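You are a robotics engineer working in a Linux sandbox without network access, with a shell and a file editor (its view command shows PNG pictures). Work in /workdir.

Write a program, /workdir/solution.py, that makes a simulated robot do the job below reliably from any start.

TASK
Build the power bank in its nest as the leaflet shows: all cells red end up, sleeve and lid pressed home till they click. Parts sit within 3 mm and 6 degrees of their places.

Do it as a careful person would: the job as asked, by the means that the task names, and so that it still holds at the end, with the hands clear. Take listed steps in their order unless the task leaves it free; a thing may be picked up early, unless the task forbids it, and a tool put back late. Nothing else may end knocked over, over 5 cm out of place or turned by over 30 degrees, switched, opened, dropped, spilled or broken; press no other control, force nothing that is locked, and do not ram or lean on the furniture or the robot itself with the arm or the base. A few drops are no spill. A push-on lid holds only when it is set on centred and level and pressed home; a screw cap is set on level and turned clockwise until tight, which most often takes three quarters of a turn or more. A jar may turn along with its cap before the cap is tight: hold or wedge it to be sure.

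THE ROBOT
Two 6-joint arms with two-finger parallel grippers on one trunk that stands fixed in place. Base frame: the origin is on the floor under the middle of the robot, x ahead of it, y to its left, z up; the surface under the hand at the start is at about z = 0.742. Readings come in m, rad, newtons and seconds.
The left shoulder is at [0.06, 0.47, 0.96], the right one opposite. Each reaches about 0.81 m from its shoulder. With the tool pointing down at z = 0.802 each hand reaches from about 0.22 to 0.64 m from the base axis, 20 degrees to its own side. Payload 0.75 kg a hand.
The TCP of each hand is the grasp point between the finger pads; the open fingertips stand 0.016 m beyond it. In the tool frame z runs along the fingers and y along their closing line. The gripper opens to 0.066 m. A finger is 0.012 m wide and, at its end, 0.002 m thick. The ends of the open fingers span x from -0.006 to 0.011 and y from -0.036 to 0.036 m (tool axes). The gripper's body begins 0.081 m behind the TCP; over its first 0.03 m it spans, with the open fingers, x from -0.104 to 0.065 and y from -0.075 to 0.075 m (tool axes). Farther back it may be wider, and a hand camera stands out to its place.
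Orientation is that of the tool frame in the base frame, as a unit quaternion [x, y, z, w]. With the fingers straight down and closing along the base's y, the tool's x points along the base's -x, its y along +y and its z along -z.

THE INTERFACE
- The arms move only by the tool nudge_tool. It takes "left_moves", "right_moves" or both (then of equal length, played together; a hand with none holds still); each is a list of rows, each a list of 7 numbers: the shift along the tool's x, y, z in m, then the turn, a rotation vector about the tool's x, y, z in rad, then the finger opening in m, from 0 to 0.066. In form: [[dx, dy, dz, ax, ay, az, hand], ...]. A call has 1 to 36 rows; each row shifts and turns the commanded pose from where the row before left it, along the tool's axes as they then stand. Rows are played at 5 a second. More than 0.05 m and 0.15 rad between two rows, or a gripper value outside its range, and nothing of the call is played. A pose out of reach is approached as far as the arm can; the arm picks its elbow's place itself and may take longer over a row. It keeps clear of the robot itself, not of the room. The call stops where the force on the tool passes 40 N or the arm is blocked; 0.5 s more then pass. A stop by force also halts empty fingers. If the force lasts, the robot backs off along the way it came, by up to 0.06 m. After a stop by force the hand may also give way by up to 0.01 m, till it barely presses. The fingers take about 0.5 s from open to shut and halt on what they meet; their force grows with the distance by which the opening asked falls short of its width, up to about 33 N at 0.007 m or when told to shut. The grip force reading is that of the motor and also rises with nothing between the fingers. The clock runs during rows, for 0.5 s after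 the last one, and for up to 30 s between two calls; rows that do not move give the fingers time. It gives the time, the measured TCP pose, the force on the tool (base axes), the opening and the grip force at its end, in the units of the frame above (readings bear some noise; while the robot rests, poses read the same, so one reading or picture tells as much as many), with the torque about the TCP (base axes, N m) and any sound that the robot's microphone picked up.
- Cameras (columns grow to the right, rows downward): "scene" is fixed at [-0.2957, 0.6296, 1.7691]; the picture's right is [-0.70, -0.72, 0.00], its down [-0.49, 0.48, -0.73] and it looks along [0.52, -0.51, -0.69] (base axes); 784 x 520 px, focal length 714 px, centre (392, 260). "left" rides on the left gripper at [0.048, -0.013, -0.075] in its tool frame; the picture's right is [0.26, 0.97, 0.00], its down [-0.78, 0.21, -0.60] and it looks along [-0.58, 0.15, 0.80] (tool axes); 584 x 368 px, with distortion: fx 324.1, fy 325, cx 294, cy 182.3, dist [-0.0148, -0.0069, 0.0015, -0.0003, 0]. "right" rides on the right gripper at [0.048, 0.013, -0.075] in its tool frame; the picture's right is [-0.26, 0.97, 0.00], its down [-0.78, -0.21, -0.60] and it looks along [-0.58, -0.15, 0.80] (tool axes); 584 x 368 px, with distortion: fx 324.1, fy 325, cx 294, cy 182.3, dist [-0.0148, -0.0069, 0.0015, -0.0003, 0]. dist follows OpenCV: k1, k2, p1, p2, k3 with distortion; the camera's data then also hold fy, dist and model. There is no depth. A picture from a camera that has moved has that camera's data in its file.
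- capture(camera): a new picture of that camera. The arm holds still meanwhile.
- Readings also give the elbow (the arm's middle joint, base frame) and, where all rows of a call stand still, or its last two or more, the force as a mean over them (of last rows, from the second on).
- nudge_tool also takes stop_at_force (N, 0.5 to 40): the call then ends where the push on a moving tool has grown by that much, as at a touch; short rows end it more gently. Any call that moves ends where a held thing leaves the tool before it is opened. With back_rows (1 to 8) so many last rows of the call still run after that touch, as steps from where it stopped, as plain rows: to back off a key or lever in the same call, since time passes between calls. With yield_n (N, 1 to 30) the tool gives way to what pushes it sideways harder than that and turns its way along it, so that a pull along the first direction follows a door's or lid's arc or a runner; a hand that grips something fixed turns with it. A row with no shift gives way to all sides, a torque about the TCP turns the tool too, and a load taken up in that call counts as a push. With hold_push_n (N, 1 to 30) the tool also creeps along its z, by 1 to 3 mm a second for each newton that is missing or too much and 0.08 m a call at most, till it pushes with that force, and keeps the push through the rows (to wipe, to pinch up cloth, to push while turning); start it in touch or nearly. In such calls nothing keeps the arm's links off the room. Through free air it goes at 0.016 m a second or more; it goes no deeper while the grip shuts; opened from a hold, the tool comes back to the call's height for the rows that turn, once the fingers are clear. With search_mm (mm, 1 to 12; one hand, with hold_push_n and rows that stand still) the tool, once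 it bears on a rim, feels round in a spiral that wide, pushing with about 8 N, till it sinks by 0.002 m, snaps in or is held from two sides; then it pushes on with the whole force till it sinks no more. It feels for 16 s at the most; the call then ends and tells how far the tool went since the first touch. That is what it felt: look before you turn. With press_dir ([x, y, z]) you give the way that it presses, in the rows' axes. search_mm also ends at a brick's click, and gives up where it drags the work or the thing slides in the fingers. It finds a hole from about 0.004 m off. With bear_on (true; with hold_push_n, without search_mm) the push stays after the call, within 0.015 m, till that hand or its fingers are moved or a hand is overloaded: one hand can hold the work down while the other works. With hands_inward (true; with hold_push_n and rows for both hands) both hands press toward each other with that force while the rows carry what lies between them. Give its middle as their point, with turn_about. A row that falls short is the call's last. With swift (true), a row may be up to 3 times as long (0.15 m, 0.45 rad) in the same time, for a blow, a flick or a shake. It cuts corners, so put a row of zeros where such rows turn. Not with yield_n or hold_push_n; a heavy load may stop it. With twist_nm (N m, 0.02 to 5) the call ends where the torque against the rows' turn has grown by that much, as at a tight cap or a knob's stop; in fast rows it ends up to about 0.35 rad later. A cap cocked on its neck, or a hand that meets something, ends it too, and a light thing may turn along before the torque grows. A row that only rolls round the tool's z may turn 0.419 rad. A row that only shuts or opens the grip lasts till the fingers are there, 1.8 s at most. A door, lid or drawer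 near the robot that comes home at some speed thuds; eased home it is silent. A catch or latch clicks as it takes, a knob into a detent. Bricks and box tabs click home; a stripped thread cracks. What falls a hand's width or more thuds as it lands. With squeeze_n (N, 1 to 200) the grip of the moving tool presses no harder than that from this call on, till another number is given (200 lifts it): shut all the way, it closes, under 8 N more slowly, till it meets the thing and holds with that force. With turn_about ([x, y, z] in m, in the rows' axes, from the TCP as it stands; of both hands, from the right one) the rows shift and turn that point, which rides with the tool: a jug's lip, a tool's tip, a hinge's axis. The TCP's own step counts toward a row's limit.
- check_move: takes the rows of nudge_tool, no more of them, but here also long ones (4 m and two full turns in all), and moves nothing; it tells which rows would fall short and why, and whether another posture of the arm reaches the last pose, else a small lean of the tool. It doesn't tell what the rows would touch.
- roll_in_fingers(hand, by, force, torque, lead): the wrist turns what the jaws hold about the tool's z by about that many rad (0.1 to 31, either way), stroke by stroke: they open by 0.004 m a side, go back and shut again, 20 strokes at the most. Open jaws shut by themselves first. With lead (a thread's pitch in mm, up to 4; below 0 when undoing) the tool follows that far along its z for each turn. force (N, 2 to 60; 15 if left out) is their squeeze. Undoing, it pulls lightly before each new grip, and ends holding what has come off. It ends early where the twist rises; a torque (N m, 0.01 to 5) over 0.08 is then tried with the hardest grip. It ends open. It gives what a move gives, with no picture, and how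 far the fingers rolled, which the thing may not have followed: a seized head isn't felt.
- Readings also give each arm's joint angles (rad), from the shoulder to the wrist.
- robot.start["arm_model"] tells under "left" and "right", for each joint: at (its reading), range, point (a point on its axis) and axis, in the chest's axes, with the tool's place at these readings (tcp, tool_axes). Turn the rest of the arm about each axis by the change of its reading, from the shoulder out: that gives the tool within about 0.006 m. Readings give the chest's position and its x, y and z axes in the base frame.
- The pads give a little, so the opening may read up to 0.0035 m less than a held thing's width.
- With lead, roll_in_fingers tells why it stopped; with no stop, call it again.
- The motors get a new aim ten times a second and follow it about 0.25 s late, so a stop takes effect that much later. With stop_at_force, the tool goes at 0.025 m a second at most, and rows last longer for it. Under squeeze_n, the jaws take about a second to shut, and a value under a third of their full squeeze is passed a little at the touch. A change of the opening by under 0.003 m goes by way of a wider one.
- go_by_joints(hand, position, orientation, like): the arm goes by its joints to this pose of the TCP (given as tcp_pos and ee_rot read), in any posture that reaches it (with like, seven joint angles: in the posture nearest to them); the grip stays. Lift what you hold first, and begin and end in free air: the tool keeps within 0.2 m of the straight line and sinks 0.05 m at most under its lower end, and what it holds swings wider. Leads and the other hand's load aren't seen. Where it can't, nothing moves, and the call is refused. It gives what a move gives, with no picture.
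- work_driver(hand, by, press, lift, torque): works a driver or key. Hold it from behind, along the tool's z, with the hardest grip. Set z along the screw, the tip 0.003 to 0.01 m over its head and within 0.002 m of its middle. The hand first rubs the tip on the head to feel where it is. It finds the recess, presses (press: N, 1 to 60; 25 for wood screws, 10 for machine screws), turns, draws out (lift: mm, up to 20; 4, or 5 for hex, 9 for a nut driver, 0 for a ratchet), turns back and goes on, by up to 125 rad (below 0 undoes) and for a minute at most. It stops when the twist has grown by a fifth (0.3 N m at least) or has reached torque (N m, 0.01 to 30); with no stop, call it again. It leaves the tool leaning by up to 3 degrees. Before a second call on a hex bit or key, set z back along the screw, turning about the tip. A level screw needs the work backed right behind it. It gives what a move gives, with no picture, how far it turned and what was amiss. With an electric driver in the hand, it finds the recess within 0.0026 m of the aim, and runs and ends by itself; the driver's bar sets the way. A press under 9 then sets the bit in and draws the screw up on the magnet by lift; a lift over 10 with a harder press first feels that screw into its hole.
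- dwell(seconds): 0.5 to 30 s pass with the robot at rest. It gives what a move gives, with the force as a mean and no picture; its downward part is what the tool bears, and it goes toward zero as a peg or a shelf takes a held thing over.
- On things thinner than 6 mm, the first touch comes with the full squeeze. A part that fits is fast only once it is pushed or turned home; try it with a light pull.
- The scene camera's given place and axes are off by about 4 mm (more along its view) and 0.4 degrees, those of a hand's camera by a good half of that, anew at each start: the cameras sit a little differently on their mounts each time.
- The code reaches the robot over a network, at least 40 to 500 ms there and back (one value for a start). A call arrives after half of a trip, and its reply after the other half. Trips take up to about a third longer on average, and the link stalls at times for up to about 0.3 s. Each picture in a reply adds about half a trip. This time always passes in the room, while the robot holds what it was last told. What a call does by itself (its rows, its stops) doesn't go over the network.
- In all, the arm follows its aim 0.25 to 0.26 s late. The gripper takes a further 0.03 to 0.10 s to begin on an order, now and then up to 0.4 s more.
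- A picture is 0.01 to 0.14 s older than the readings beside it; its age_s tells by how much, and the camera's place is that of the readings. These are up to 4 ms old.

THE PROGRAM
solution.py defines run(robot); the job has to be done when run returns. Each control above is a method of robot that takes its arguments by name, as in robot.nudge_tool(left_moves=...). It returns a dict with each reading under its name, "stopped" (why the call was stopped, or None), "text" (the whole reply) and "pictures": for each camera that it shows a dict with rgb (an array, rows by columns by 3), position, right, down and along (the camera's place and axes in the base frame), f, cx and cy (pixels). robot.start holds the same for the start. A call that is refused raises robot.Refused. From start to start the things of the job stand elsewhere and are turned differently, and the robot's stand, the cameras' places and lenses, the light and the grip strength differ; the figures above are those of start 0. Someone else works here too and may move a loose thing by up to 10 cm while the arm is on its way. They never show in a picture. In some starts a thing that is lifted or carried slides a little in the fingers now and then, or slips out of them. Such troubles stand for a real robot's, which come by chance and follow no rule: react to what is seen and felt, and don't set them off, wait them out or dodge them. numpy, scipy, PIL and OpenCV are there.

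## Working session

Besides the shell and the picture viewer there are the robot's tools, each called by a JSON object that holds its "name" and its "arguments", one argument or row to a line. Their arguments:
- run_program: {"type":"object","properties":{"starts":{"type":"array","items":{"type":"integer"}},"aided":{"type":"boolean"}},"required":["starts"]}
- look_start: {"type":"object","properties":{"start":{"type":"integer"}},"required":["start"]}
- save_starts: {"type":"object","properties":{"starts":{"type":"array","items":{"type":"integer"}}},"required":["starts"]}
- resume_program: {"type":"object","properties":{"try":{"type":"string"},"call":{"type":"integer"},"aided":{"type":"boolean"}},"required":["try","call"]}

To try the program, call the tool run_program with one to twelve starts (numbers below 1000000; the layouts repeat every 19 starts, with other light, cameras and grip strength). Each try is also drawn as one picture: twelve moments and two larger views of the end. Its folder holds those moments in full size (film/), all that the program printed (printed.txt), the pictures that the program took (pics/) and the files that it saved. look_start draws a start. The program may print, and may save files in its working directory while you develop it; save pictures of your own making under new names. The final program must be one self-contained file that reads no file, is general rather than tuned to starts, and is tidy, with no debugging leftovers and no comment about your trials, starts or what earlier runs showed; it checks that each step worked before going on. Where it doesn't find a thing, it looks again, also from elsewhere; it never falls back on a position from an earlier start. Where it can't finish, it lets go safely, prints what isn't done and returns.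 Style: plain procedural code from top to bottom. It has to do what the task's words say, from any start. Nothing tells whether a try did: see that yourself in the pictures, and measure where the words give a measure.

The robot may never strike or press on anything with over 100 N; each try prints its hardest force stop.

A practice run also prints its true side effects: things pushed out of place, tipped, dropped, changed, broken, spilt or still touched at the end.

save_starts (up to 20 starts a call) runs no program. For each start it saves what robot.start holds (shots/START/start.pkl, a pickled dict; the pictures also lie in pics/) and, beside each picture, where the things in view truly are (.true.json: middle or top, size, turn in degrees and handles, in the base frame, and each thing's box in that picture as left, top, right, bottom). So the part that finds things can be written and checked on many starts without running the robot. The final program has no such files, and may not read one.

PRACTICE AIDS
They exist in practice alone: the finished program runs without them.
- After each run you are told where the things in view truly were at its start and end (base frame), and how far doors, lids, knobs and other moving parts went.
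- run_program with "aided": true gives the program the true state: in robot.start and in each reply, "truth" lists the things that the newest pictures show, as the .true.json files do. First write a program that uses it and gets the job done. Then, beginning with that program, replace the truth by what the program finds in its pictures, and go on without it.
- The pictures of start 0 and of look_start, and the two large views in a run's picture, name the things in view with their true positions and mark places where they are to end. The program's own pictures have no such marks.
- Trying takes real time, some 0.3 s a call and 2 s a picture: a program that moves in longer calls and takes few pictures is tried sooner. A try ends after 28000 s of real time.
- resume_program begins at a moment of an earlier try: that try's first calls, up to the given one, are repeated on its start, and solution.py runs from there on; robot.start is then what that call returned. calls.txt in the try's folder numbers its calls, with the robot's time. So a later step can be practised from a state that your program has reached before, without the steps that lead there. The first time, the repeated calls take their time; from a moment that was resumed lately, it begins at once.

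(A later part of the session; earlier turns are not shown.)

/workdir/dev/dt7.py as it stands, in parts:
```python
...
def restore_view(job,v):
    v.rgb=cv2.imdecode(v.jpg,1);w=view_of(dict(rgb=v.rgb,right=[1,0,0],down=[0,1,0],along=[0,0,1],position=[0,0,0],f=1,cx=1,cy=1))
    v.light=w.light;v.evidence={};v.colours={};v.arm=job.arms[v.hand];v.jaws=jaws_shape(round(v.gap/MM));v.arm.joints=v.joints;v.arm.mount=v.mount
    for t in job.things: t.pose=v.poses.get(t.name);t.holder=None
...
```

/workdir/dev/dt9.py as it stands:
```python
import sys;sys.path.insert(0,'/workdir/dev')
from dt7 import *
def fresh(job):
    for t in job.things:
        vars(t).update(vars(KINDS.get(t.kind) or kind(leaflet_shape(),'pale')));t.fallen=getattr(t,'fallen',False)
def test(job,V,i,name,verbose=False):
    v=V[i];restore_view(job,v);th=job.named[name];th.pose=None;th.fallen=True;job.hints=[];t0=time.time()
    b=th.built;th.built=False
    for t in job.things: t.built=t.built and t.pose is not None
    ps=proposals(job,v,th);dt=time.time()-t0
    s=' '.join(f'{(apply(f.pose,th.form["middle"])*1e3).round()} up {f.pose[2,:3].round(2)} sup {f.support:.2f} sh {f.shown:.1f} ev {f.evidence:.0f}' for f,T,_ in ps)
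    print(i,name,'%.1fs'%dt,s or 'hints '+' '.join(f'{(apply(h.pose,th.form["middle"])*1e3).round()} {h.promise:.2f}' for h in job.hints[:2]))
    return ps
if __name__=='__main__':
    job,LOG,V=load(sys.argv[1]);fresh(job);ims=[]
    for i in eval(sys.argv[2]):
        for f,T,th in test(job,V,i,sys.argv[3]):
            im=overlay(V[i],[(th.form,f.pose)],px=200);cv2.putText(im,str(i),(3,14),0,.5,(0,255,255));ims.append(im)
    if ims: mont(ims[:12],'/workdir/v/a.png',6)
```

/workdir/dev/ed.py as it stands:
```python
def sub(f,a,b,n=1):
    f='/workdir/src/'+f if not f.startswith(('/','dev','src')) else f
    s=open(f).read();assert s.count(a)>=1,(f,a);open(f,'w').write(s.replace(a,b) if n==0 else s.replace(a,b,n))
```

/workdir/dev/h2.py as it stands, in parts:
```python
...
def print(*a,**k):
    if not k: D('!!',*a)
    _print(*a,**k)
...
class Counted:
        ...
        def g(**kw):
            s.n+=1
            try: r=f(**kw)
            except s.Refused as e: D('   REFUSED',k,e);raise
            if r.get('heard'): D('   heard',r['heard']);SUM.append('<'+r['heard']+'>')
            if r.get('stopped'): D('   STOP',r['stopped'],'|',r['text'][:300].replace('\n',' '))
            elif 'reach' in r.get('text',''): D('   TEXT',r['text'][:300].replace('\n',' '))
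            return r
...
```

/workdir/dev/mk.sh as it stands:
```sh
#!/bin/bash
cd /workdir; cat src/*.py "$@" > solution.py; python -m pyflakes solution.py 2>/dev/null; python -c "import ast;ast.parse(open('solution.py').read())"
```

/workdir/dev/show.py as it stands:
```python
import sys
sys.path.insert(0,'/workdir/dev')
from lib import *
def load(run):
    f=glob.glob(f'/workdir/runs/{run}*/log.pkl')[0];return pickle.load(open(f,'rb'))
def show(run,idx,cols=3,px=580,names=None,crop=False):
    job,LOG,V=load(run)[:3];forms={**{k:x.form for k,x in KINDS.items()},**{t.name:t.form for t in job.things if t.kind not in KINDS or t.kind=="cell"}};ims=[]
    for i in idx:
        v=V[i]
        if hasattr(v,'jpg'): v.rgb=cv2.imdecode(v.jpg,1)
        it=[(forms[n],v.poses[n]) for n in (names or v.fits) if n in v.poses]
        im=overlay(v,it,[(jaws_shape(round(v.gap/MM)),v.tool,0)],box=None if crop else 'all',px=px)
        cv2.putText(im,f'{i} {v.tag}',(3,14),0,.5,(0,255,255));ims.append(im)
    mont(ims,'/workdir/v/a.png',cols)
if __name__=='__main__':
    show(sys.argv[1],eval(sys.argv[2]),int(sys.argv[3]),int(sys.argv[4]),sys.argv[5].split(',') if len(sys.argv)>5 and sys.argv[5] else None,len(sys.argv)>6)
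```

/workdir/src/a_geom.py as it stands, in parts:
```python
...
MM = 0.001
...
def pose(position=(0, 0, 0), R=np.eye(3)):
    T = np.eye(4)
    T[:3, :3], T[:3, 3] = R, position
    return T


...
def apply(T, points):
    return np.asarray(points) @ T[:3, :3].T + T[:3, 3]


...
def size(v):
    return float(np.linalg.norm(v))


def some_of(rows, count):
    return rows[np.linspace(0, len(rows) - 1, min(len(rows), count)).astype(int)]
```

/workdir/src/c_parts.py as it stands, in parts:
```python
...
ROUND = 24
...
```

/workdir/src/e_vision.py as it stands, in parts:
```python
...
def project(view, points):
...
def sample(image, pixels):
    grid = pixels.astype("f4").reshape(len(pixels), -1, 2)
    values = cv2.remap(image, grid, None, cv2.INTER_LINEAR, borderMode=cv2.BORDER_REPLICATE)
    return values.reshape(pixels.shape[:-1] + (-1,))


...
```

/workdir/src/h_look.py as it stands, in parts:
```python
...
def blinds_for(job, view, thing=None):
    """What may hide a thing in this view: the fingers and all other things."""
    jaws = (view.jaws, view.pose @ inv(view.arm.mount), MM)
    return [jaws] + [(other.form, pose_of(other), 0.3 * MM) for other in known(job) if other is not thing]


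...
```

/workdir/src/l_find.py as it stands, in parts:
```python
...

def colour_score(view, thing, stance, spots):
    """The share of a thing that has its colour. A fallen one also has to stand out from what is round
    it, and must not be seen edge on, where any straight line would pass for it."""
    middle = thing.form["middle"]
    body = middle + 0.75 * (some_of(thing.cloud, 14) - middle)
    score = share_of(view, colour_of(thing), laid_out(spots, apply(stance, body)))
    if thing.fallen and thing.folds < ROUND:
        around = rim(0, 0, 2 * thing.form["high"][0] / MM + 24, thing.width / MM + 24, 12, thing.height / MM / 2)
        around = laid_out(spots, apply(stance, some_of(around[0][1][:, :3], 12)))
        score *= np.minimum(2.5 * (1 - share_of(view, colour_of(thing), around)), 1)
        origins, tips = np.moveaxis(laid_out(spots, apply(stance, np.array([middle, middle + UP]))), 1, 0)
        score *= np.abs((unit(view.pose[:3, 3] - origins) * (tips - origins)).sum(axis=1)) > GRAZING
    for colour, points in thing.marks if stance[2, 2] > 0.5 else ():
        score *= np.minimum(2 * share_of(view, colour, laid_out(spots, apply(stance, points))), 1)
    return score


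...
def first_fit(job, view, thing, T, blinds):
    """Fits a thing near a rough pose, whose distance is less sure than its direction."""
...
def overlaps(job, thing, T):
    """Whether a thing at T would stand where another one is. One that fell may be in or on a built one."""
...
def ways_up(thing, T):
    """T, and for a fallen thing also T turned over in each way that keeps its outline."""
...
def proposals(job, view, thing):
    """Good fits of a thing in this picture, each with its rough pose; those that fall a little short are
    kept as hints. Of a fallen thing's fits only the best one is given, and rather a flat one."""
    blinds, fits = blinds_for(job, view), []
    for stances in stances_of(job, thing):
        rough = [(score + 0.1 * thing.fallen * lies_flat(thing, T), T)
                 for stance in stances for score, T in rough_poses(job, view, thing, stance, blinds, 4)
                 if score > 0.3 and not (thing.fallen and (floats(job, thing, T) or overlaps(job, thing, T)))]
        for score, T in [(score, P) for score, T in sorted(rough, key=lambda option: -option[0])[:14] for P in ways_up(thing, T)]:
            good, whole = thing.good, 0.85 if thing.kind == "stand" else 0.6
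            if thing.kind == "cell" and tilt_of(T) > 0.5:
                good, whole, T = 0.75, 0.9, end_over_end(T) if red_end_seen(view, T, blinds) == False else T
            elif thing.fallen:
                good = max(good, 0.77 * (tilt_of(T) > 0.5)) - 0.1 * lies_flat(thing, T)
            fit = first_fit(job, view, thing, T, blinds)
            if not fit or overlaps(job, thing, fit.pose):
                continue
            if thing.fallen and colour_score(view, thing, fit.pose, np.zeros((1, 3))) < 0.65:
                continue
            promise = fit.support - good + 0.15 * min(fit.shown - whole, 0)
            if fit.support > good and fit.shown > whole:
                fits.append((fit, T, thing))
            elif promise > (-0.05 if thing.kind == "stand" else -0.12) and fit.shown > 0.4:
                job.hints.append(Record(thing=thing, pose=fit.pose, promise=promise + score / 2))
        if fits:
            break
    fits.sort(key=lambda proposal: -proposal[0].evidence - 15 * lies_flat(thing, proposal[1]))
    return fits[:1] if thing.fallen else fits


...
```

```bash
cd /workdir; cat dev/dt7.py | head -30; cat > /tmp/t4.py <<'E'
import sys;sys.path.insert(0,'/workdir/dev')
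from dt7 import *
import dt9,lib
job,LOG,V=load('061');dt9.fresh(job)
job0=pickle.load(open('/workdir/runs/061_start103/ck_0148.pkl','rb'));dt9.fresh(job0)
for i in (0,1,2,3,4):
    job=job0;v=V[i];restore_view(job,v);th=job.named['green'];T=V[1].poses['green'];th.pose=None;th.fallen=True
    bl=blinds_for(job,v)
    for P in ways_up(th,T):
        f=first_fit(job,v,th,P,bl)
        print(i,'up',P[2,2].round(2),f and ('sup %.2f sh %.2f ev %.0f'%(f.support,f.shown,f.evidence),f.pose[2,:3],f.pose[:3,3]*1e3,overlaps(job,th,f.pose),colour_score(v,th,f.pose,np.zeros((1,3)))))
    dt9.test(job,V,i,'green')
E
ls runs/061_start103/; python /tmp/t4.py
```

```text
import sys;sys.path.insert(0,'/workdir/dev')
from show import *
def restore_view(job,v):
    v.rgb=cv2.imdecode(v.jpg,1);w=view_of(dict(rgb=v.rgb,right=[1,0,0],down=[0,1,0],along=[0,0,1],position=[0,0,0],f=1,cx=1,cy=1))
    v.light=w.light;v.evidence={};v.colours={};v.arm=job.arms[v.hand];v.jaws=jaws_shape(round(v.gap/MM));v.arm.joints=v.joints;v.arm.mount=v.mount
    for t in job.things: t.pose=v.poses.get(t.name);t.holder=None
if __name__=='__main__':
  job,LOG,V=load(sys.argv[1])
  for i in eval(sys.argv[2]):
    v=V[i];restore_view(job,v)
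    for name in sys.argv[3].split(','):
        th=job.named[name];th.pose=None;bl=blinds_for(job,v)
        for score,T in rough_poses(v,th,raised(np.eye(4),TABLE+th.foot[0]),bl,4):
            f=score>.2 and first_fit(job,v,th,T,bl)
            if f: print(i,name,'%.2f'%score,(f.pose[:3,3]*1e3).round(),'yaw %.0f'%(yaw_of(f.pose)/DEG),'sup %.2f shown %.2f'%(f.support,f.shown))
calls.txt
ck_0141.pkl
ck_0148.pkl
ck_0185.pkl
ck_0211.pkl
ck_0212.pkl
ck_0216.pkl
ck_0242.pkl
ck_0305.pkl
ck_0417.pkl
ck_0460.pkl
ck_0503.pkl
ck_0550.pkl
ck_0591.pkl
ck_0640.pkl
ck_0681.pkl
ck_0727.pkl
ck_0768.pkl
ck_0804.pkl
ck_0863.pkl
ck_0903.pkl
ck_0950.pkl
ck_0951.pkl
dbg.txt
film
film.png
log.pkl
pics
printed.txt
solution.py
0 up -0.92 ('sup 0.97 sh 0.56 ev 79', array([ 0.01,  0.4 , -0.92]), array([523.96, -43.2 , 751.31]), False, array([0.71], dtype=float32))
0 up 0.92 ('sup 0.97 sh 0.89 ev 162', array([ 0.02, -0.38,  0.92]), array([524.36, -43.26, 750.01]), False, array([0.64], dtype=float32))
0 green 2.7s [525. -43. 750.] up [ 0.04  0.39 -0.92] sup 0.96 sh 0.7 ev 98
1 up -0.92 ('sup 0.83 sh 0.67 ev 65', array([ 0.01,  0.39, -0.92]), array([523.63, -43.18, 751.66]), False, array([0.71], dtype=float32))
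1 up 0.92 ('sup 0.96 sh 0.90 ev 161', array([ 0.01, -0.39,  0.92]), array([524.02, -43.62, 750.77]), False, array([0.71], dtype=float32))
1 green 2.7s [524. -44. 752.] up [ 0.01 -0.39  0.92] sup 0.96 sh 0.9 ev 159
2 up -0.92 ('sup 0.90 sh 0.46 ev 56', array([-0.22,  0.4 , -0.89]), array([533.35, -52.64, 736.37]), False, array([0.79], dtype=float32))
2 up 0.92 ('sup 0.93 sh 0.88 ev 148', array([-0.01, -0.38,  0.92]), array([524.28, -43.41, 750.52]), False, array([0.71], dtype=float32))
2 green 2.7s [524. -43. 751.] up [-0.01 -0.38  0.92] sup 0.93 sh 0.9 ev 148
3 up -0.92 ('sup 0.86 sh 0.64 ev 60', array([ 0.01,  0.38, -0.93]), array([523.19, -43.4 , 752.38]), False, array([0.71], dtype=float32))
3 up 0.92 ('sup 0.96 sh 0.88 ev 157', array([ 0.  , -0.38,  0.92]), array([523.64, -43.4 , 750.97]), False, array([0.5], dtype=float32))
3 green 2.5s hints [524. -44. 754.] 0.15 [524. -44. 753.] 0.27
4 up -0.92 ('sup 0.96 sh 0.41 ev 49', array([ 0.02,  0.4 , -0.92]), array([522.83, -43.8 , 752.25]), False, array([0.64], dtype=float32))
4 up 0.92 ('sup 0.96 sh 0.57 ev 101', array([ 0.  , -0.37,  0.93]), array([523.71, -43.63, 750.91]), False, array([0.5], dtype=float32))
4 green 1.4s hints 
```

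```bash
cd /workdir; python - <<'E'
import sys;sys.path.insert(0,'/workdir/dev')
from ed import sub
sub('src/l_find.py','def colour_score(view, thing, stance, spots):','def colour_score(view, thing, stance, spots, samples=14):')
sub('src/l_find.py','some_of(thing.cloud, 14) - middle','some_of(thing.cloud, samples) - middle')
E
cat > /tmp/t5.py <<'E'
import sys;sys.path.insert(0,'/workdir/dev')
from dt7 import *
import dt9,collections
R=collections.defaultdict(list)
for r in sorted(glob.glob('/workdir/runs/0[56][089]_*/log.pkl'))[:22]:
    job,LOG,V=pickle.load(open(r,'rb'));dt9.fresh(job)
    for v in V[:40]:
        if not hasattr(v,'jpg'): continue
        restore_view(job,v)
        for n,f in v.fits.items():
            t=job.named[n]
            if f and f[0]>.7 and f[1]>.8 and t.width and n not in v.held and v.poses.get(n) is not None and size(v.poses[n][:3,3]-v.pose[:3,3])<.35 and size(v.poses[n][:2,3]-(.45,0))>.06:
                t.fallen=True;R[t.kind].append([colour_score(v,t,v.poses[n],np.zeros((1,3)),k)[0] for k in (14,60)])
        v.rgb=v.light=None;v.colours={}
for k,x in R.items(): x=np.array(x);print(k,len(x),np.percentile(x,[5,25,50],axis=0).T.round(2).tolist())
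E
python /tmp/t5.py
```

```text
blue 29 [[0.86, 0.93, 0.93], [0.79, 0.85, 0.88]]
lid 14 [[0.79, 0.86, 0.91], [0.8, 0.83, 0.88]]
red 21 [[0.64, 0.64, 0.71], [0.73, 0.77, 0.78]]
cell 138 [[0.5, 0.79, 0.93], [0.48, 0.79, 0.88]]
cap 24 [[0.93, 1.0, 1.0], [0.82, 1.0, 1.0]]
green 59 [[0.49, 0.64, 0.64], [0.68, 0.72, 0.75]]
button 35 [[0.34, 0.61, 0.71], [0.46, 0.63, 0.76]]
cage 31 [[0.57, 0.64, 0.79], [0.52, 0.6, 0.75]]
sleeve 16 [[0.25, 0.45, 0.68], [0.24, 0.45, 0.66]]
```

```bash
cd /workdir; cat > /tmp/t5.py <<'E'
import sys;sys.path.insert(0,'/workdir/dev')
from dt7 import *
import dt9,collections
ims=[]
for r in sorted(glob.glob('/workdir/runs/0[56][089]_*/log.pkl'))[:22]:
    job,LOG,V=pickle.load(open(r,'rb'));dt9.fresh(job)
    for v in V[:24]:
        if not hasattr(v,'jpg'): continue
        restore_view(job,v)
        for n,f in v.fits.items():
            t=job.named[n]
            if n in('sleeve',) and f and f[0]>.7 and f[1]>.8 and n not in v.held and v.poses.get(n) is not None and size(v.poses[n][:3,3]-v.pose[:3,3])<.45:
                s=[]
                for t.fallen in (False,True): s.append(colour_score(v,t,v.poses[n],np.zeros((1,3)),60)[0])
                hsv = cv2.cvtColor(cv2.GaussianBlur(v.rgb, (0, 0), 0.6) / (255 * v.arm.tint), cv2.COLOR_RGB2HSV)
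                P=project(v,apply(v.poses[n],t.form['middle']+.75*(some_of(t.cloud,60)-t.form['middle'])))
                h=sample(hsv.astype('f4'),P[None])[0]
                print(r[14:26],np.round(s,2),np.percentile(h,[10,50,90],axis=0).T.round(2).tolist())
        v.rgb=v.light=None;v.colours={}
E
python /tmp/t5.py | head -50
```

```text
058_start62/ [0.73 0.73] [[161.39, 171.13, 183.17], [0.47, 0.66, 0.87], [0.07, 0.14, 0.25]]
058_start70/ [0.92 0.92] [[186.96, 191.53, 199.26], [0.51, 0.77, 0.95], [0.18, 0.26, 0.72]]
058_start70/ [0.42 0.42] [[193.66, 204.17, 211.81], [0.51, 0.63, 0.92], [0.1, 0.19, 0.45]]
058_start71/ [0.12 0.12] [[202.05, 209.29, 212.24], [0.52, 0.63, 0.79], [0.07, 0.12, 0.16]]
058_start72/ [0.83 0.83] [[169.87, 193.13, 200.42], [0.39, 0.78, 0.97], [0.13, 0.2, 0.35]]
058_start75/ [0.98 0.82] [[188.97, 193.36, 198.3], [0.55, 0.77, 0.95], [0.14, 0.27, 0.58]]
058_start75/ [0.97 0.97] [[190.77, 196.66, 199.72], [0.58, 0.85, 0.96], [0.11, 0.18, 0.3]]
058_start76/ [0.58 0.58] [[133.48, 196.77, 207.48], [0.16, 0.69, 0.93], [0.14, 0.22, 0.62]]
059_start78/ [0.45 0.45] [[197.79, 203.21, 211.47], [0.58, 0.77, 0.97], [0.07, 0.11, 0.22]]
059_start79/ [0.78 0.78] [[189.1, 199.88, 206.2], [0.56, 0.72, 0.92], [0.12, 0.16, 0.38]]
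059_start79/ [0.68 0.68] [[189.18, 200.39, 208.13], [0.53, 0.76, 0.96], [0.08, 0.15, 0.34]]
059_start80/ [0.85 0.85] [[189.56, 196.88, 205.31], [0.6, 0.73, 0.93], [0.15, 0.19, 0.54]]
059_start86/ [0.82 0.82] [[193.16, 197.31, 209.98], [0.52, 0.81, 0.96], [0.13, 0.16, 0.23]]
059_start86/ [0.7 0.7] [[188.96, 197.34, 208.08], [0.6, 0.76, 0.92], [0.07, 0.13, 0.38]]
059_start87/ [0.95 0.95] [[181.95, 188.69, 191.49], [0.75, 0.86, 0.94], [0.14, 0.16, 0.17]]
059_start88/ [0.88 0.88] [[187.37, 197.34, 201.47], [0.59, 0.85, 0.95], [0.14, 0.19, 0.43]]
059_start88/ [0.95 0.95] [[189.04, 195.32, 198.54], [0.54, 0.87, 0.95], [0.16, 0.27, 0.6]]
059_start88/ [0.95 0.95] [[186.77, 189.45, 196.88], [0.56, 0.71, 0.9], [0.15, 0.29, 0.51]]
060_start102 [0.75 0.75] [[194.33, 198.85, 207.29], [0.45, 0.72, 0.91], [0.1, 0.16, 0.36]]
060_start103 [0.28 0.28] [[199.42, 209.28, 212.62], [0.53, 0.62, 0.79], [0.09, 0.13, 0.19]]
060_start104 [0.62 0.62] [[30.39, 189.17, 200.11], [0.26, 0.7, 0.84], [0.09, 0.15, 0.34]]
060_start112 [0.45 0.45] [[28.79, 187.13, 210.54], [0.34, 0.66, 0.78], [0.06, 0.1, 0.21]]
060_start96/ [0.63 0.63] [[194.59, 200.42, 209.09], [0.48, 0.68, 0.95], [0.07, 0.12, 0.2]]
060_start98/ [0.68 0.68] [[194.16, 200.29, 209.09], [0.44, 0.75, 0.94], [0.12, 0.18, 0.31]]
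```

```bash
cd /workdir; python - <<'E'
import sys;sys.path.insert(0,'/workdir/dev')
from ed import sub
sub('src/l_find.py','''            if thing.fallen and colour_score(view, thing, fit.pose, np.zeros((1, 3))) < 0.65:
                continue
''','''            if thing.fallen and colour_score(view, thing, fit.pose, np.zeros((1, 3)), 60) < plain:
                continue
''')
sub('src/l_find.py','''    blinds, fits = blinds_for(job, view), []
    for stances''','''    blinds, fits = blinds_for(job, view), []
    plain = 0.62 if thing.height < 15 * MM and thing.folds < ROUND else 0.5
    for stances''')
E
python /tmp/t4.py | grep green; dev/mk.sh dev/h2.py
```

```text
0 green 2.3s [524. -43. 751.] up [-0.01  0.39  0.92] sup 0.98 sh 0.8 ev 144
1 green 2.6s [524. -44. 752.] up [-0.01  0.39  0.92] sup 0.96 sh 0.9 ev 159
2 green 2.9s [524. -43. 751.] up [0.01 0.38 0.92] sup 0.94 sh 0.9 ev 148
3 green 2.7s [523. -43. 752.] up [ 0.   -0.38  0.92] sup 0.96 sh 0.9 ev 158
4 green 1.4s hints [523. -44. 751.] 0.32
```

{"name": "run_program", "arguments": {
  "starts": [113,114,115,116,117,118]
}}

```text
start 113: the program ran to its end; ended at 2014 s after 1130 calls; force stops 0; side effects: none; picture: runs/062_start113/film.png
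truly, at the start (base frame, m): bottom cap middle [0.415, -0.129, 0.749], turned 170.0 degrees; green contact board middle [0.565, -0.17, 0.756], turned -90.0 degrees; cell cage middle [0.461, 0.342, 0.782], turned -3.0 degrees; cell middle [0.681, 0.365, 0.772], turned -4.0 degrees; cell middle [0.638, 0.288, 0.772], turned -69.0 degrees; cell middle [0.434, 0.165, 0.774], turned -125.0 degrees; cell middle [0.501, 0.182, 0.774], turned -52.0 degrees; cell middle [0.559, 0.209, 0.779], turned 71.0 degrees; cell middle [0.406, 0.106, 0.774], turned 179.0 degrees; blue contact board middle [0.565, -0.27, 0.759], turned -90.0 degrees; red control board middle [0.565, -0.37, 0.76], turned -90.0 degrees; power button middle [0.468, 0.069, 0.748], turned -109.0 degrees; sleeve middle [0.46, -0.379, 0.781], turned -62.0 degrees; port lid middle [0.434, -0.246, 0.749], turned 17.0 degrees; divider middle [0.336, 0.855, 0.787], turned 0.0 degrees; divider middle [0.368, 0.855, 0.787], turned 0.0 degrees
truly, at the end (base frame, m): bottom cap middle [0.55, 0.0, 0.755], turned -90.0 degrees; red control board middle [0.551, 0.0, 0.836], turned -89.0 degrees; power button middle [0.539, -0.001, 0.84], turned -142.0 degrees; sleeve middle [0.55, 0.0, 0.795], turned -89.0 degrees; port lid middle [0.55, 0.0, 0.837], turned -89.0 degrees; boxed phone middle [0.27, -0.675, 0.75], turned -88.0 degrees; charger middle [0.393, -0.675, 0.753], turned -90.0 degrees; cable box middle [0.49, -0.675, 0.749], turned -92.0 degrees; cell stand middle [0.557, 0.269, 0.753], turned -89.0 degrees; board rest middle [0.565, -0.27, 0.748], turned -90.0 degrees
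Setback: the cap does not sit in its place.
Setback: the cage does not sit in its place.
Setback: the cell is no longer in the fingers.
Setback: the right arm did not get there (stopped in row 6 (right hand): the held thing left the tool; the commanded pose is now the measured one).
Setback: no way is found to take the sleeve to its place.
The power bank is built; sleeve and lid have clicked.
cap cap green cage cage c4 c6 c5 c3 c1 c1~ c1 c2 blue red button sleeve sleeve~ sleeve <snap> [red -0.8 1.2] lid P <snap> | calls 1130 views 221 cpu 585 MB 285

start 114: the program ran to its end; ended at 1014 s after 709 calls; force stops 0; side effects: none; picture: runs/062_start114/film.png
truly, at the start (base frame, m): bottom cap middle [0.288, -0.068, 0.749], turned 90.0 degrees; green contact board middle [0.411, -0.188, 0.756], turned -93.0 degrees; cell cage middle [0.322, 0.296, 0.782], turned 54.0 degrees; cell middle [0.484, 0.282, 0.772], turned -49.0 degrees; cell middle [0.415, 0.305, 0.779], turned -50.0 degrees; cell middle [0.415, 0.265, 0.779], turned -10.0 degrees; cell middle [0.415, 0.225, 0.779], turned 30.0 degrees; cell middle [0.299, 0.186, 0.774], turned -163.0 degrees; cell middle [0.315, 0.066, 0.774], turned 27.0 degrees; blue contact board middle [0.405, -0.288, 0.759], turned -93.0 degrees; red control board middle [0.399, -0.387, 0.76], turned -93.0 degrees; sleeve middle [0.297, -0.441, 0.781], turned -167.0 degrees; port lid middle [0.239, 0.064, 0.749], turned -74.0 degrees; board rest middle [0.405, -0.288, 0.748], turned -93.0 degrees; cell stand middle [0.415, 0.245, 0.753], turned -90.0 degrees; leaflet middle [0.57, -0.006, 0.873], turned -91.0 degrees
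truly, at the end (base frame, m): bottom cap middle [0.4, 0.0, 0.755], turned -90.0 degrees; red control board middle [0.399, 0.001, 0.836], turned -90.0 degrees; power button middle [0.387, 0.0, 0.84], turned 25.0 degrees; sleeve middle [0.4, 0.0, 0.795], turned 90.0 degrees; port lid middle [0.4, 0.0, 0.837], turned -90.0 degrees; board rest middle [0.405, -0.288, 0.748], turned -93.0 degrees; charger middle [0.243, -0.675, 0.753], turned -90.0 degrees; cable box middle [0.34, -0.675, 0.749], turned -92.0 degrees; cell stand middle [0.413, 0.246, 0.753], turned -90.0 degrees; boxed phone middle [0.12, -0.675, 0.75], turned -88.0 degrees
Setback: the right arm did not get there (stopped in row 7 (right hand): the held thing left the tool; the commanded pose is now the measured one).
The power bank is built; sleeve and lid have clicked.
cap green cage c1 c5 c5 c4 c2 c3 c6 blue red button sleeve <snap> [red -1.6 0.7] lid P <snap> | calls 709 views 123 cpu 127 MB 290

start 115: the program ran to its end; ended at 616 s after 343 calls; force stops 0; side effects: none; picture: runs/062_start115/film.png
truly, at the start (base frame, m): bottom cap middle [0.261, 0.011, 0.749], turned 180.0 degrees; green contact board middle [0.414, -0.25, 0.756], turned -92.0 degrees; cell cage middle [0.312, 0.334, 0.782], turned -61.0 degrees; cell middle [0.264, 0.267, 0.774], turned -21.0 degrees; cell middle [0.484, 0.142, 0.772], turned 141.0 degrees; cell middle [0.323, 0.164, 0.774], turned -68.0 degrees; cell middle [0.34, 0.118, 0.774], turned 87.0 degrees; cell middle [0.275, 0.073, 0.774], turned 78.0 degrees; cell middle [0.272, -0.057, 0.774], turned -4.0 degrees; blue contact board middle [0.411, -0.35, 0.759], turned -92.0 degrees; red control board middle [0.408,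 -0.45, 0.76], turned -92.0 degrees; sleeve middle [0.301, -0.356, 0.781], turned -163.0 degrees; port lid middle [0.278, -0.115, 0.749], turned 175.0 degrees; cell stand middle [0.415, 0.145, 0.753], turned -90.0 degrees; board rest middle [0.411, -0.35, 0.748], turned -92.0 degrees; leaflet middle [0.572, -0.155, 0.873], turned -90.0 degrees
truly, at the end (base frame, m): bottom cap middle [0.396, -0.1, 0.757], turned 91.0 degrees; green contact board middle [0.449, -0.163, 0.748], turned 91.0 degrees; cell cage middle [0.312, 0.334, 0.782], turned -61.0 degrees; cell middle [0.264, 0.267, 0.774], turned -21.0 degrees; cell middle [0.272, -0.057, 0.774], turned -4.0 degrees; blue contact board middle [0.411, -0.35, 0.759], turned -92.0 degrees; red control board middle [0.408, -0.45, 0.76], turned -92.0 degrees; sleeve middle [0.301, -0.356, 0.781], turned -163.0 degrees; port lid middle [0.278, -0.115, 0.749], turned 175.0 degrees; board rest middle [0.411, -0.35, 0.748], turned -92.0 degrees; divider middle [0.282, 0.755, 0.787], turned 0.0 degrees; divider middle [0.25, 0.755, 0.787], turned 0.0 degrees; divider middle [0.312, 0.755, 0.787], turned 0.0 degrees; divider middle [0.218, 0.755, 0.787], turned 0.0 degrees; divider middle [0.346, 0.755, 0.787], turned 0.0 degrees; divider middle [0.186, 0.755, 0.787], turned 0.0 degrees
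Setback: the green does not sit in its place.
Setback: no way is found to take the green to its place.
Setback: no way is found to take the green to its place.
Setback: no way is found to take the green to its place.
Setback: no way is found to take the green to its place.
Setback: no way is found to take the green to its place.
Setback: no way is found to take the green to its place.
Not done: green, cage, cell, cell, cell, cell, cell, cell, blue, red, button, sleeve, lid.
cap green slide slide | calls 343 views 75 cpu 128 MB 286

start 116: the program ran to its end; ended at 1263 s after 928 calls; force stops 0; side effects: none; picture: runs/062_start116/film.png
truly, at the start (base frame, m): bottom cap middle [0.326, -0.039, 0.749], turned 22.0 degrees; green contact board middle [0.465, -0.22, 0.756], turned -90.0 degrees; cell cage middle [0.445, 0.407, 0.782], turned 91.0 degrees; cell middle [0.379, 0.336, 0.774], turned 134.0 degrees; cell middle [0.561, 0.253, 0.772], turned 169.0 degrees; cell middle [0.465, 0.215, 0.779], turned -10.0 degrees; cell middle [0.516, 0.182, 0.774], turned 95.0 degrees; cell middle [0.353, 0.045, 0.774], turned 109.0 degrees; cell middle [0.362, -0.142, 0.774], turned -126.0 degrees; blue contact board middle [0.465, -0.32, 0.759], turned -90.0 degrees; red control board middle [0.465, -0.42, 0.76], turned -90.0 degrees; power button middle [0.353, -0.194, 0.748], turned 164.0 degrees; sleeve middle [0.334, -0.413, 0.781], turned -106.0 degrees; port lid middle [0.352, -0.306, 0.749], turned 157.0 degrees; board rest middle [0.465, -0.32, 0.748], turned -90.0 degrees; cell stand middle [0.465, 0.195, 0.753], turned -90.0 degrees
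truly, at the end (base frame, m): bottom cap middle [0.451, -0.05, 0.755], turned 90.0 degrees; green contact board middle [0.451, -0.05, 0.757], turned -90.0 degrees; cell cage middle [0.451, -0.05, 0.797], turned 90.0 degrees; cell middle [0.439, -0.027, 0.791], turned 29.0 degrees; cell middle [0.462, -0.049, 0.791], turned 146.0 degrees; cell middle [0.461, -0.071, 0.791], turned 37.0 degrees; cell middle [0.439, -0.049, 0.791], turned 5.0 degrees; cell middle [0.461, -0.028, 0.791], turned 95.0 degrees; cell middle [0.439, -0.071, 0.791], turned -53.0 degrees; blue contact board middle [0.45, -0.049, 0.827], turned 91.0 degrees; red control board middle [0.451, -0.05, 0.836], turned -90.0 degrees; power button middle [0.439, -0.05, 0.84], turned 25.0 degrees; sleeve middle [0.451, -0.05, 0.795], turned 90.0 degrees; port lid middle [0.451, -0.05, 0.837], turned -90.0 degrees; board rest middle [0.465, -0.32, 0.748], turned -90.0 degrees; charger middle [0.293, -0.725, 0.753], turned -90.0 degrees
Setback: the green does not sit in its place.
Setback: the green does not sit in its place.
Setback: the green does not sit in its place.
Setback: the green is not in the fingers.
Setback: the green does not sit in its place.
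Setback: the green does not sit in its place.
Setback: the green does not sit in its place.
Setback: the green is not in the fingers.
The power bank is built; sleeve and lid have clicked.
cap green slide slide green slide slide slide green cage c2 c5 c1 c3 c4 c6 blue red button sleeve <snap> [red -0.2 -0.4] lid P <snap> | calls 928 views 155 cpu 134 MB 287

start 117: the program ran to its end; ended at 1371 s after 972 calls; force stops 0; side effects: none; picture: runs/062_start117/film.png
truly, at the start (base frame, m): bottom cap middle [0.388, 0.126, 0.749], turned -121.0 degrees; green contact board middle [0.514, -0.225, 0.756], turned -94.0 degrees; cell cage middle [0.385, 0.392, 0.782], turned -170.0 degrees; cell middle [0.603, 0.347, 0.749], turned -93.0 degrees; cell middle [0.447, 0.31, 0.774], turned -27.0 degrees; cell middle [0.611, 0.234, 0.749], turned 93.0 degrees; cell middle [0.519, 0.161, 0.779], turned 30.0 degrees; cell middle [0.543, 0.017, 0.756], turned -103.0 degrees; cell middle [0.503, -0.039, 0.781], turned 166.0 degrees; blue contact board middle [0.508, -0.325, 0.759], turned -94.0 degrees; red control board middle [0.502, -0.425, 0.76], turned -94.0 degrees; power button middle [0.436, -0.264, 0.748], turned -80.0 degrees; sleeve middle [0.38, -0.367, 0.781], turned -52.0 degrees; port lid middle [0.375, -0.034, 0.749], turned -89.0 degrees; board rest middle [0.508, -0.325, 0.748], turned -94.0 degrees; cell stand middle [0.519, 0.181, 0.753], turned -90.0 degrees
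truly, at the end (base frame, m): bottom cap middle [0.5, -0.049, 0.755], turned -90.0 degrees; red control board middle [0.5, -0.05, 0.836], turned -90.0 degrees; power button middle [0.488, -0.05, 0.84], turned 42.0 degrees; sleeve middle [0.5, -0.049, 0.795], turned -91.0 degrees; port lid middle [0.5, -0.049, 0.837], turned -92.0 degrees; board rest middle [0.508, -0.325, 0.748], turned -94.0 degrees; charger middle [0.343, -0.725, 0.753], turned -90.0 degrees; boxed phone middle [0.22, -0.725, 0.75], turned -88.0 degrees; cable box middle [0.44, -0.725, 0.749], turned -92.0 degrees; divider middle [0.286, 0.805, 0.787], turned 0.0 degrees; divider middle [0.318, 0.805, 0.787], turned 0.0 degrees; divider middle [0.35, 0.805, 0.787], turned 0.0 degrees; divider middle [0.382, 0.805, 0.787], turned 0.0 degrees; cell stand middle [0.519, 0.181, 0.753], turned -90.0 degrees; divider middle [0.411, 0.805, 0.787], turned 0.0 degrees
Setback: the cell is no longer in the fingers.
The power bank is built; sleeve and lid have clicked.
c5~ c2~ c2~ c1~ c1~ c3~ c3~ c3~ cap green cage c5 c2 c6 c1 c3 c4 blue red button sleeve <snap> [red -1.6 -0.5] lid P <snap> | calls 972 views 163 cpu 171 MB 280

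start 118: the program ran to its end; ended at 1030 s after 689 calls; force stops 0; side effects: none; picture: runs/062_start118/film.png
truly, at the start (base frame, m): bottom cap middle [0.348, 0.08, 0.749], turned -175.0 degrees; green contact board middle [0.46, -0.214, 0.756], turned -87.0 degrees; cell cage middle [0.352, 0.297, 0.782], turned -160.0 degrees; cell middle [0.605, 0.341, 0.772], turned -56.0 degrees; cell middle [0.465, 0.305, 0.779], turned -50.0 degrees; cell middle [0.282, 0.234, 0.774], turned 79.0 degrees; cell middle [0.392, 0.187, 0.774], turned -22.0 degrees; cell middle [0.283, 0.153, 0.774], turned 177.0 degrees; cell middle [0.302, -0.025, 0.774], turned -118.0 degrees; blue contact board middle [0.466, -0.314, 0.759], turned -87.0 degrees; red control board middle [0.472, -0.413, 0.76], turned -87.0 degrees; power button middle [0.317, -0.395, 0.748], turned -179.0 degrees; sleeve middle [0.34, -0.288, 0.781], turned 173.0 degrees; port lid middle [0.341, -0.14, 0.749], turned 29.0 degrees; cell stand middle [0.465, 0.245, 0.753], turned -90.0 degrees; leaflet middle [0.624, 0.0, 0.873], turned -90.0 degrees
truly, at the end (base frame, m): bottom cap middle [0.45, 0.0, 0.755], turned -90.0 degrees; red control board middle [0.452, 0.0, 0.839], turned -86.0 degrees; power button middle [0.441, -0.001, 0.845], turned 80.0 degrees; sleeve middle [0.45, 0.0, 0.795], turned 91.0 degrees; port lid middle [0.45, 0.0, 0.837], turned -89.0 degrees; charger middle [0.293, -0.675, 0.753], turned -90.0 degrees; board rest middle [0.466, -0.314, 0.748], turned -87.0 degrees; boxed phone middle [0.17, -0.675, 0.75], turned -88.0 degrees; cable box middle [0.39, -0.675, 0.749], turned -92.0 degrees; cell stand middle [0.464, 0.245, 0.753],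 turned -90.0 degrees
The power bank is built; sleeve and lid have clicked.
cap green cage c3 c6 c2 c5 c4 c1 blue red button sleeve <snap> [red -0.1 -0.9] lid P <snap> | calls 689 views 118 cpu 105 MB 283
```

```bash
cd /workdir; cat > dev/g.sh <<'E'
#!/bin/bash
# g.sh RUN from to [all]
f=$(ls -d /workdir/runs/$1*/dbg.txt|head -1)
awk -v a=$2 -v b=$3 -v all=$4 '{n=substr($1,2)+0; if(n>=a&&n<=b&&(all!=""||$0!~/^\[[0-9]+\]        /)) print}' $f | cut -c1-230
E
chmod +x dev/g.sh; grep -n "==" runs/062_start118/dbg.txt | tail -7; dev/g.sh 062_start118 470 690 | grep -v " way "
```

```text
354:[404] == cell 1 at 608.7 344.9 772.1 yaw 17 tilt 1 left final True t 621
389:[444] == blue at 473.4 -312.6 759.6 yaw 93 tilt 0 right final True t 676
429:[489] == red at 479.4 -412.1 760.2 yaw -86 tilt 0 right final True t 740
471:[535] == button at 323.6 -394.7 747.2 yaw -4 tilt 1 right final True t 801
502:[570] == sleeve at 346.5 -287.8 781.3 yaw 172 tilt 1 right final True t 852
552:[623] == lid at 346.5 -138.6 748.6 yaw 29 tilt 0 right final True t 921
586:[664] == press lid 11
[470]   look85r: nest? 1.00/0.1/0.0
[470]     load 0.86/0.8 True
[473]     load 0.88/0.8 True
[473]   look86r: blue 0.88/0.8/0.0 nest? 1.00/0.1/0.0
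[483]   at -0.8 -0.2 0.1 -0.5 0.2 0.2 lift 0.0025 p -2.6
[489]   look87r: nest 0.85/0.6/0.0 cage? 0.93/0.1/0.0 blue 0.85/1.0/0.7
[489]   sits True -0.6 -0.2 0.2 0.4 0.5 -0.1
[489]   OFF blue blue -1.2 1.6 76.5 yaw -0.1 0.85/1.0
[489] == red at 479.4 -412.1 760.2 yaw -86 tilt 0 right final True t 740
[492]   look88r: red 0.93/1.0/0.2 button 0.89/0.8/1.2
[495]   look89r: red 0.86/1.0/0.1
[505]   look90r: 
[505]     load 0.78/0.9 True
[505]   held 0.5 -0.0 -1.5 -0.6 0.6 0.0 gap 0.0429
[508]   look91r: nest? 1.00/0.1/0.0
[508]     load 0.78/0.9 True
[511]   look92r: nest? 0.99/0.1/0.0
[511]     load 0.80/0.9 True
[517]     load 0.76/0.9 True
[517]   look93r: red 0.76/0.9/0.0 nest? 0.99/0.1/0.0
[529]   at -3.1 -0.4 0.0 -0.2 0.1 -0.1 lift 0.0018000000000000002 p -0.4
[535]   look94r: nest 0.80/0.6/0.0 cage? 0.97/0.1/0.1 red 0.91/1.0/1.7
[535]   sits True 1.2 -1.0 -0.2 0.9 0.4 -0.1
[535]   OFF red red 0.4 0.7 83.0 yaw -0.1 0.91/1.0
[535] == button at 323.6 -394.7 747.2 yaw -4 tilt 1 right final True t 801
[538]   look95r: button 0.85/1.0/1.3
[541]   look96r: button 0.86/1.0/0.1
[550]   look97r: 
[550]     load 0.84/0.7 True
[550]   held 0.2 -0.1 -0.5 -0.4 -0.6 0.5 gap 0.0109
[554]   look98r: nest 0.97/0.2/0.0 red 0.94/0.6/0.2
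[554]     load 0.87/0.7 True
[557]   look99r: nest 0.96/0.2/0.0 red 0.85/0.6/0.0
[557]     load 0.90/0.7 True
[561]     load 0.86/0.7 True
[561]   look100r: button 0.86/0.7/0.0 nest 0.95/0.2/0.0 red 0.84/0.6/0.0
[564]   at -0.9 -1.1 1.0 -0.7 0.7 0.0 lift 0.0012 p -4.4
[570]   look101r: nest 0.87/0.4/0.1 red 0.72/0.9/0.4 button 0.80/1.0/1.6
[570]   sits True -0.5 -0.9 -0.4 1.7 3.1 0.0
[570]   OFF button red 0.4 -0.1 83.0 yaw 3.3 0.90/0.9
[570]   OFF button button -11.3 -1.3 86.5 yaw 0.5 0.76/1.0
[570] == sleeve at 346.5 -287.8 781.3 yaw 172 tilt 1 right final True t 852
[573]   look102r: lid 0.79/0.4/0.2 sleeve 0.81/1.0/0.4
[576]   look103r: lid? 1.00/0.1/0.1 sleeve 0.81/0.9/0.2
[585]   look104r: 
[585]     load 0.75/0.8 True
[585]   held -0.1 0.2 -0.3 -0.3 -0.2 0.6 gap 0.053
[588]   look105r: nest 0.79/0.5/0.0
[588]     load 0.85/0.8 True
[591]   look106r: nest 0.74/0.4/0.0 cap? 0.98/0.1/0.0
[591]     load 0.84/0.8 True
[597]     load 0.83/0.8 True
[597]   look107r: sleeve 0.83/0.8/0.1 nest 0.77/0.4/0.0 cap? 0.85/0.1/0.0
[615]   at -0.1 0.2 1.9 -0.3 0.0 0.9 lift 0.002 p -2.1
[616]       push 1 -0.1 0.2 1.4 0.6 -1.7 -179.1 p -0.2 F -5.6 -4.5 3.9 lead -0.1 -4.0 -4.7 -1.1 0.8 0.2 dq 0.1 0.7 0.3 0.0 -1.0 -0.2
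[617]    heard snap
[617]       push 1.5 0.1 0.3 0.5 0.6 -1.5 -179.2 p 0.4 F 3.2 2.2 6.5 lead 1.0 -2.2 -7.6 -5.4 5.8 3.1 dq -1.0 1.0 3.7 3.8 -5.7 -3.1
[623]   look108r: nest? 1.00/0.1/0.0 sleeve 0.86/0.3/7.9
[623]   OFF sleeve red -0.1 -0.9 75.0 yaw 2.8 0.89/0.8
[623]   OFF sleeve button -11.6 -2.1 79.2 yaw -0.3 0.81/1.0
[623] == lid at 346.5 -138.6 748.6 yaw 29 tilt 0 right final True t 921
[627]   look109r: lid 0.99/0.5/0.6
[630]   look110r: lid 0.86/0.8/0.1
[640]   look111r: 
[640]     load 0.76/0.9 True
[640]   held -0.4 0.1 -0.7 -0.1 0.5 0.0 gap 0.0533
[643]   look112r: 
[643]     load 0.69/0.9 True
[646]   look113r: 
[646]     load 0.74/0.9 True
[650]     load 0.77/0.9 True
[650]   look114r: lid 0.77/0.9/0.0
[658]   at 0.0 -0.4 2.4 -0.6 0.5 0.2 lift 0.0025 p -4.2
[664]   look115r: lid 0.91/0.6/2.0
[664]   sits True -0.1 -0.8 1.8 -0.2 -0.1 0.1
[664] == press lid 11
[668]   look116l: nest 1.00/0.2/0.0 stand 1.00/0.3/1.0
[673]       push 1 457.0 1.9 849.5 p -0.4 F -3.2 4.1 6.6 lead -0.0 -4.5 -2.9 0.8 -0.6 -1.2 dq 0.0 1.2 -1.4 0.2 0.7 1.2
[674]       push 1.5 457.3 1.7 849.4 p 1.3 F -1.4 1.9 7.8 lead -0.1 -2.0 -3.3 2.8 3.0 -3.2 dq 0.1 1.3 -0.4 -1.4 -2.6 3.2
[675]       push 2 457.1 1.9 849.4 p 2.4 F 1.2 -1.5 7.0 lead -0.3 -0.7 -1.9 2.9 0.5 -1.1 dq 0.3 1.5 -1.3 -1.0 0.2 1.1
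[676]       push 3.5 457.5 2.0 849.2 p 5.5 F -6.4 4.5 8.5 lead -2.0 3.4 -1.9 10.0 4.6 -6.1 dq 2.0 1.6 0.6 -6.6 -3.0 6.1
[677]       push 5 457.5 2.0 849.2 p 8.8 F 1.3 -0.1 10.4 lead -2.0 7.2 0.8 11.2 4.2 -4.0 dq 2.0 2.0 -0.4 -6.3 -1.7 4.0
[678]       push 6 457.4 2.2 849.1 p 11.1 F -6.8 7.4 10.8 lead -2.0 10.3 2.2 11.0 3.5 -4.4 dq 2.0 2.1 -0.6 -5.1 -0.5 4.4
[679]       push 7 457.6 2.1 849.0 p 13.2 F 2.9 -1.2 13.6 lead -2.1 12.9 3.0 12.6 6.0 -5.6 dq 2.1 2.2 -0.2 -5.8 -2.3 5.6
[680]    heard snap
[680]       push 8 457.2 2.4 847.8 p 14.3 F -0.3 1.8 14.3 lead -1.5 14.4 4.2 10.7 5.2 -0.6 dq 1.5 3.7 -0.2 -2.9 -0.9 0.6
[687]   face 455.0 2.1 839.3 lid right
[688]   look117r: nest? 0.86/0.1/0.1 lid 0.78/1.0/0.3
[688]   NEST True 0.3 -0.6 84.5 0.0 -0.2 1.0
[689] !! The power bank is built; sleeve and lid have clicked.
[689] !! cap green cage c3 c6 c2 c5 c4 c1 blue red button sleeve <snap> [red -0.1 -0.9] lid P <snap> | calls 689 views 118 cpu 105 MB 283
```

```bash
cd /workdir; for d in runs/05[4-9]_* runs/06[0-2]_*; do [ -f $d/dbg.txt ] && echo "$(basename $d) $(grep 'OFF [a-z]* red' $d/dbg.txt | awk '{printf "| %s %s %s yaw %s ", $3,$5,$6,$9}')"; done | grep yaw
```

```text
058_start62 | red -0.4 0.2 yaw -0.2 | button -0.6 0.1 yaw -0.1 | sleeve -0.9 -0.1 yaw -0.0 
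058_start70 | red 0.8 0.3 yaw 0.2 | button 0.6 0.5 yaw 0.4 | sleeve -0.5 0.8 yaw 0.1 
058_start71 | red -0.2 0.9 yaw -0.5 | button -0.2 0.9 yaw -2.4 | sleeve -1.6 1.1 yaw -2.0 
058_start72 | red 1.2 -1.0 yaw -1.2 | button 1.1 -1.2 yaw -1.1 | sleeve -1.2 -0.7 yaw 0.1 
058_start75 | red 0.6 0.8 yaw 0.9 | button 1.1 1.6 yaw -2.6 | sleeve -0.1 1.1 yaw -0.9 
058_start76 | red 0.1 -0.4 yaw 0.2 | button -0.1 0.1 yaw -0.0 | sleeve -1.8 0.3 yaw -0.5 
059_start78 | red 0.5 1.1 yaw -0.1 | button 0.8 0.6 yaw -0.3 | sleeve 0.3 -0.0 yaw -0.7 
059_start80 | red 0.5 1.7 yaw -0.1 | button 0.5 1.0 yaw -0.0 | sleeve -0.8 -0.4 yaw -0.3 
059_start82 | red -0.8 0.1 yaw -0.5 | button -1.2 -0.2 yaw -0.2 | sleeve -1.5 -0.2 yaw 0.3 
059_start86 | red -1.0 0.4 yaw 0.0 | button -0.4 -0.8 yaw 3.3 | sleeve -0.1 -0.4 yaw 1.4 
059_start87 | red -0.9 1.6 yaw -0.1 | button -1.1 0.7 yaw -0.1 | sleeve -1.5 -0.9 yaw -0.3 
059_start88 | red 0.8 0.0 yaw 0.1 | button 0.9 -0.2 yaw -0.2 | sleeve -0.3 0.2 yaw -0.3 
060_start102 | red -1.2 -0.9 yaw 0.6 | button -0.5 -1.4 yaw 0.4 | sleeve 0.3 -1.0 yaw 0.3 
060_start104 | red -0.8 -2.2 yaw -0.2 | button -0.1 -1.6 yaw -0.4 | sleeve 0.4 0.1 yaw -0.2 
060_start112 | red 1.1 2.0 yaw 0.1 | button 1.3 1.4 yaw 0.6 | sleeve 0.2 0.0 yaw 0.5 
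060_start96 | red -0.6 -0.7 yaw -0.2 | button -0.5 -0.9 yaw 0.1 | sleeve 0.1 -0.8 yaw -0.2 
060_start98 | red 1.6 0.2 yaw -0.7 | button 0.7 -0.7 yaw 0.1 | sleeve 0.8 -0.1 yaw 1.2 
061_start103 | red -2.5 -0.7 yaw 0.1 | button -2.4 -1.2 yaw 3.5 | sleeve -0.8 0.5 yaw 0.6 
062_start113 | red 0.9 1.3 yaw -0.1 | button 0.8 2.1 yaw -1.2 | sleeve -0.8 1.2 yaw -0.2 
062_start114 | red -1.2 -0.3 yaw 1.0 | button -2.1 0.1 yaw 0.5 | sleeve -1.6 0.7 yaw -0.0 
062_start116 | red -1.0 0.0 yaw -0.2 | button -0.4 -0.2 yaw -0.1 | sleeve -0.2 -0.4 yaw -0.0 
062_start117 | red -1.2 -0.5 yaw -0.3 | button -1.1 -0.5 yaw 0.2 | sleeve -1.6 -0.5 yaw 0.5 
062_start118 | red 0.4 0.7 yaw -0.1 | button 0.4 -0.1 yaw 3.3 | sleeve -0.1 -0.9 yaw 2.8 
```

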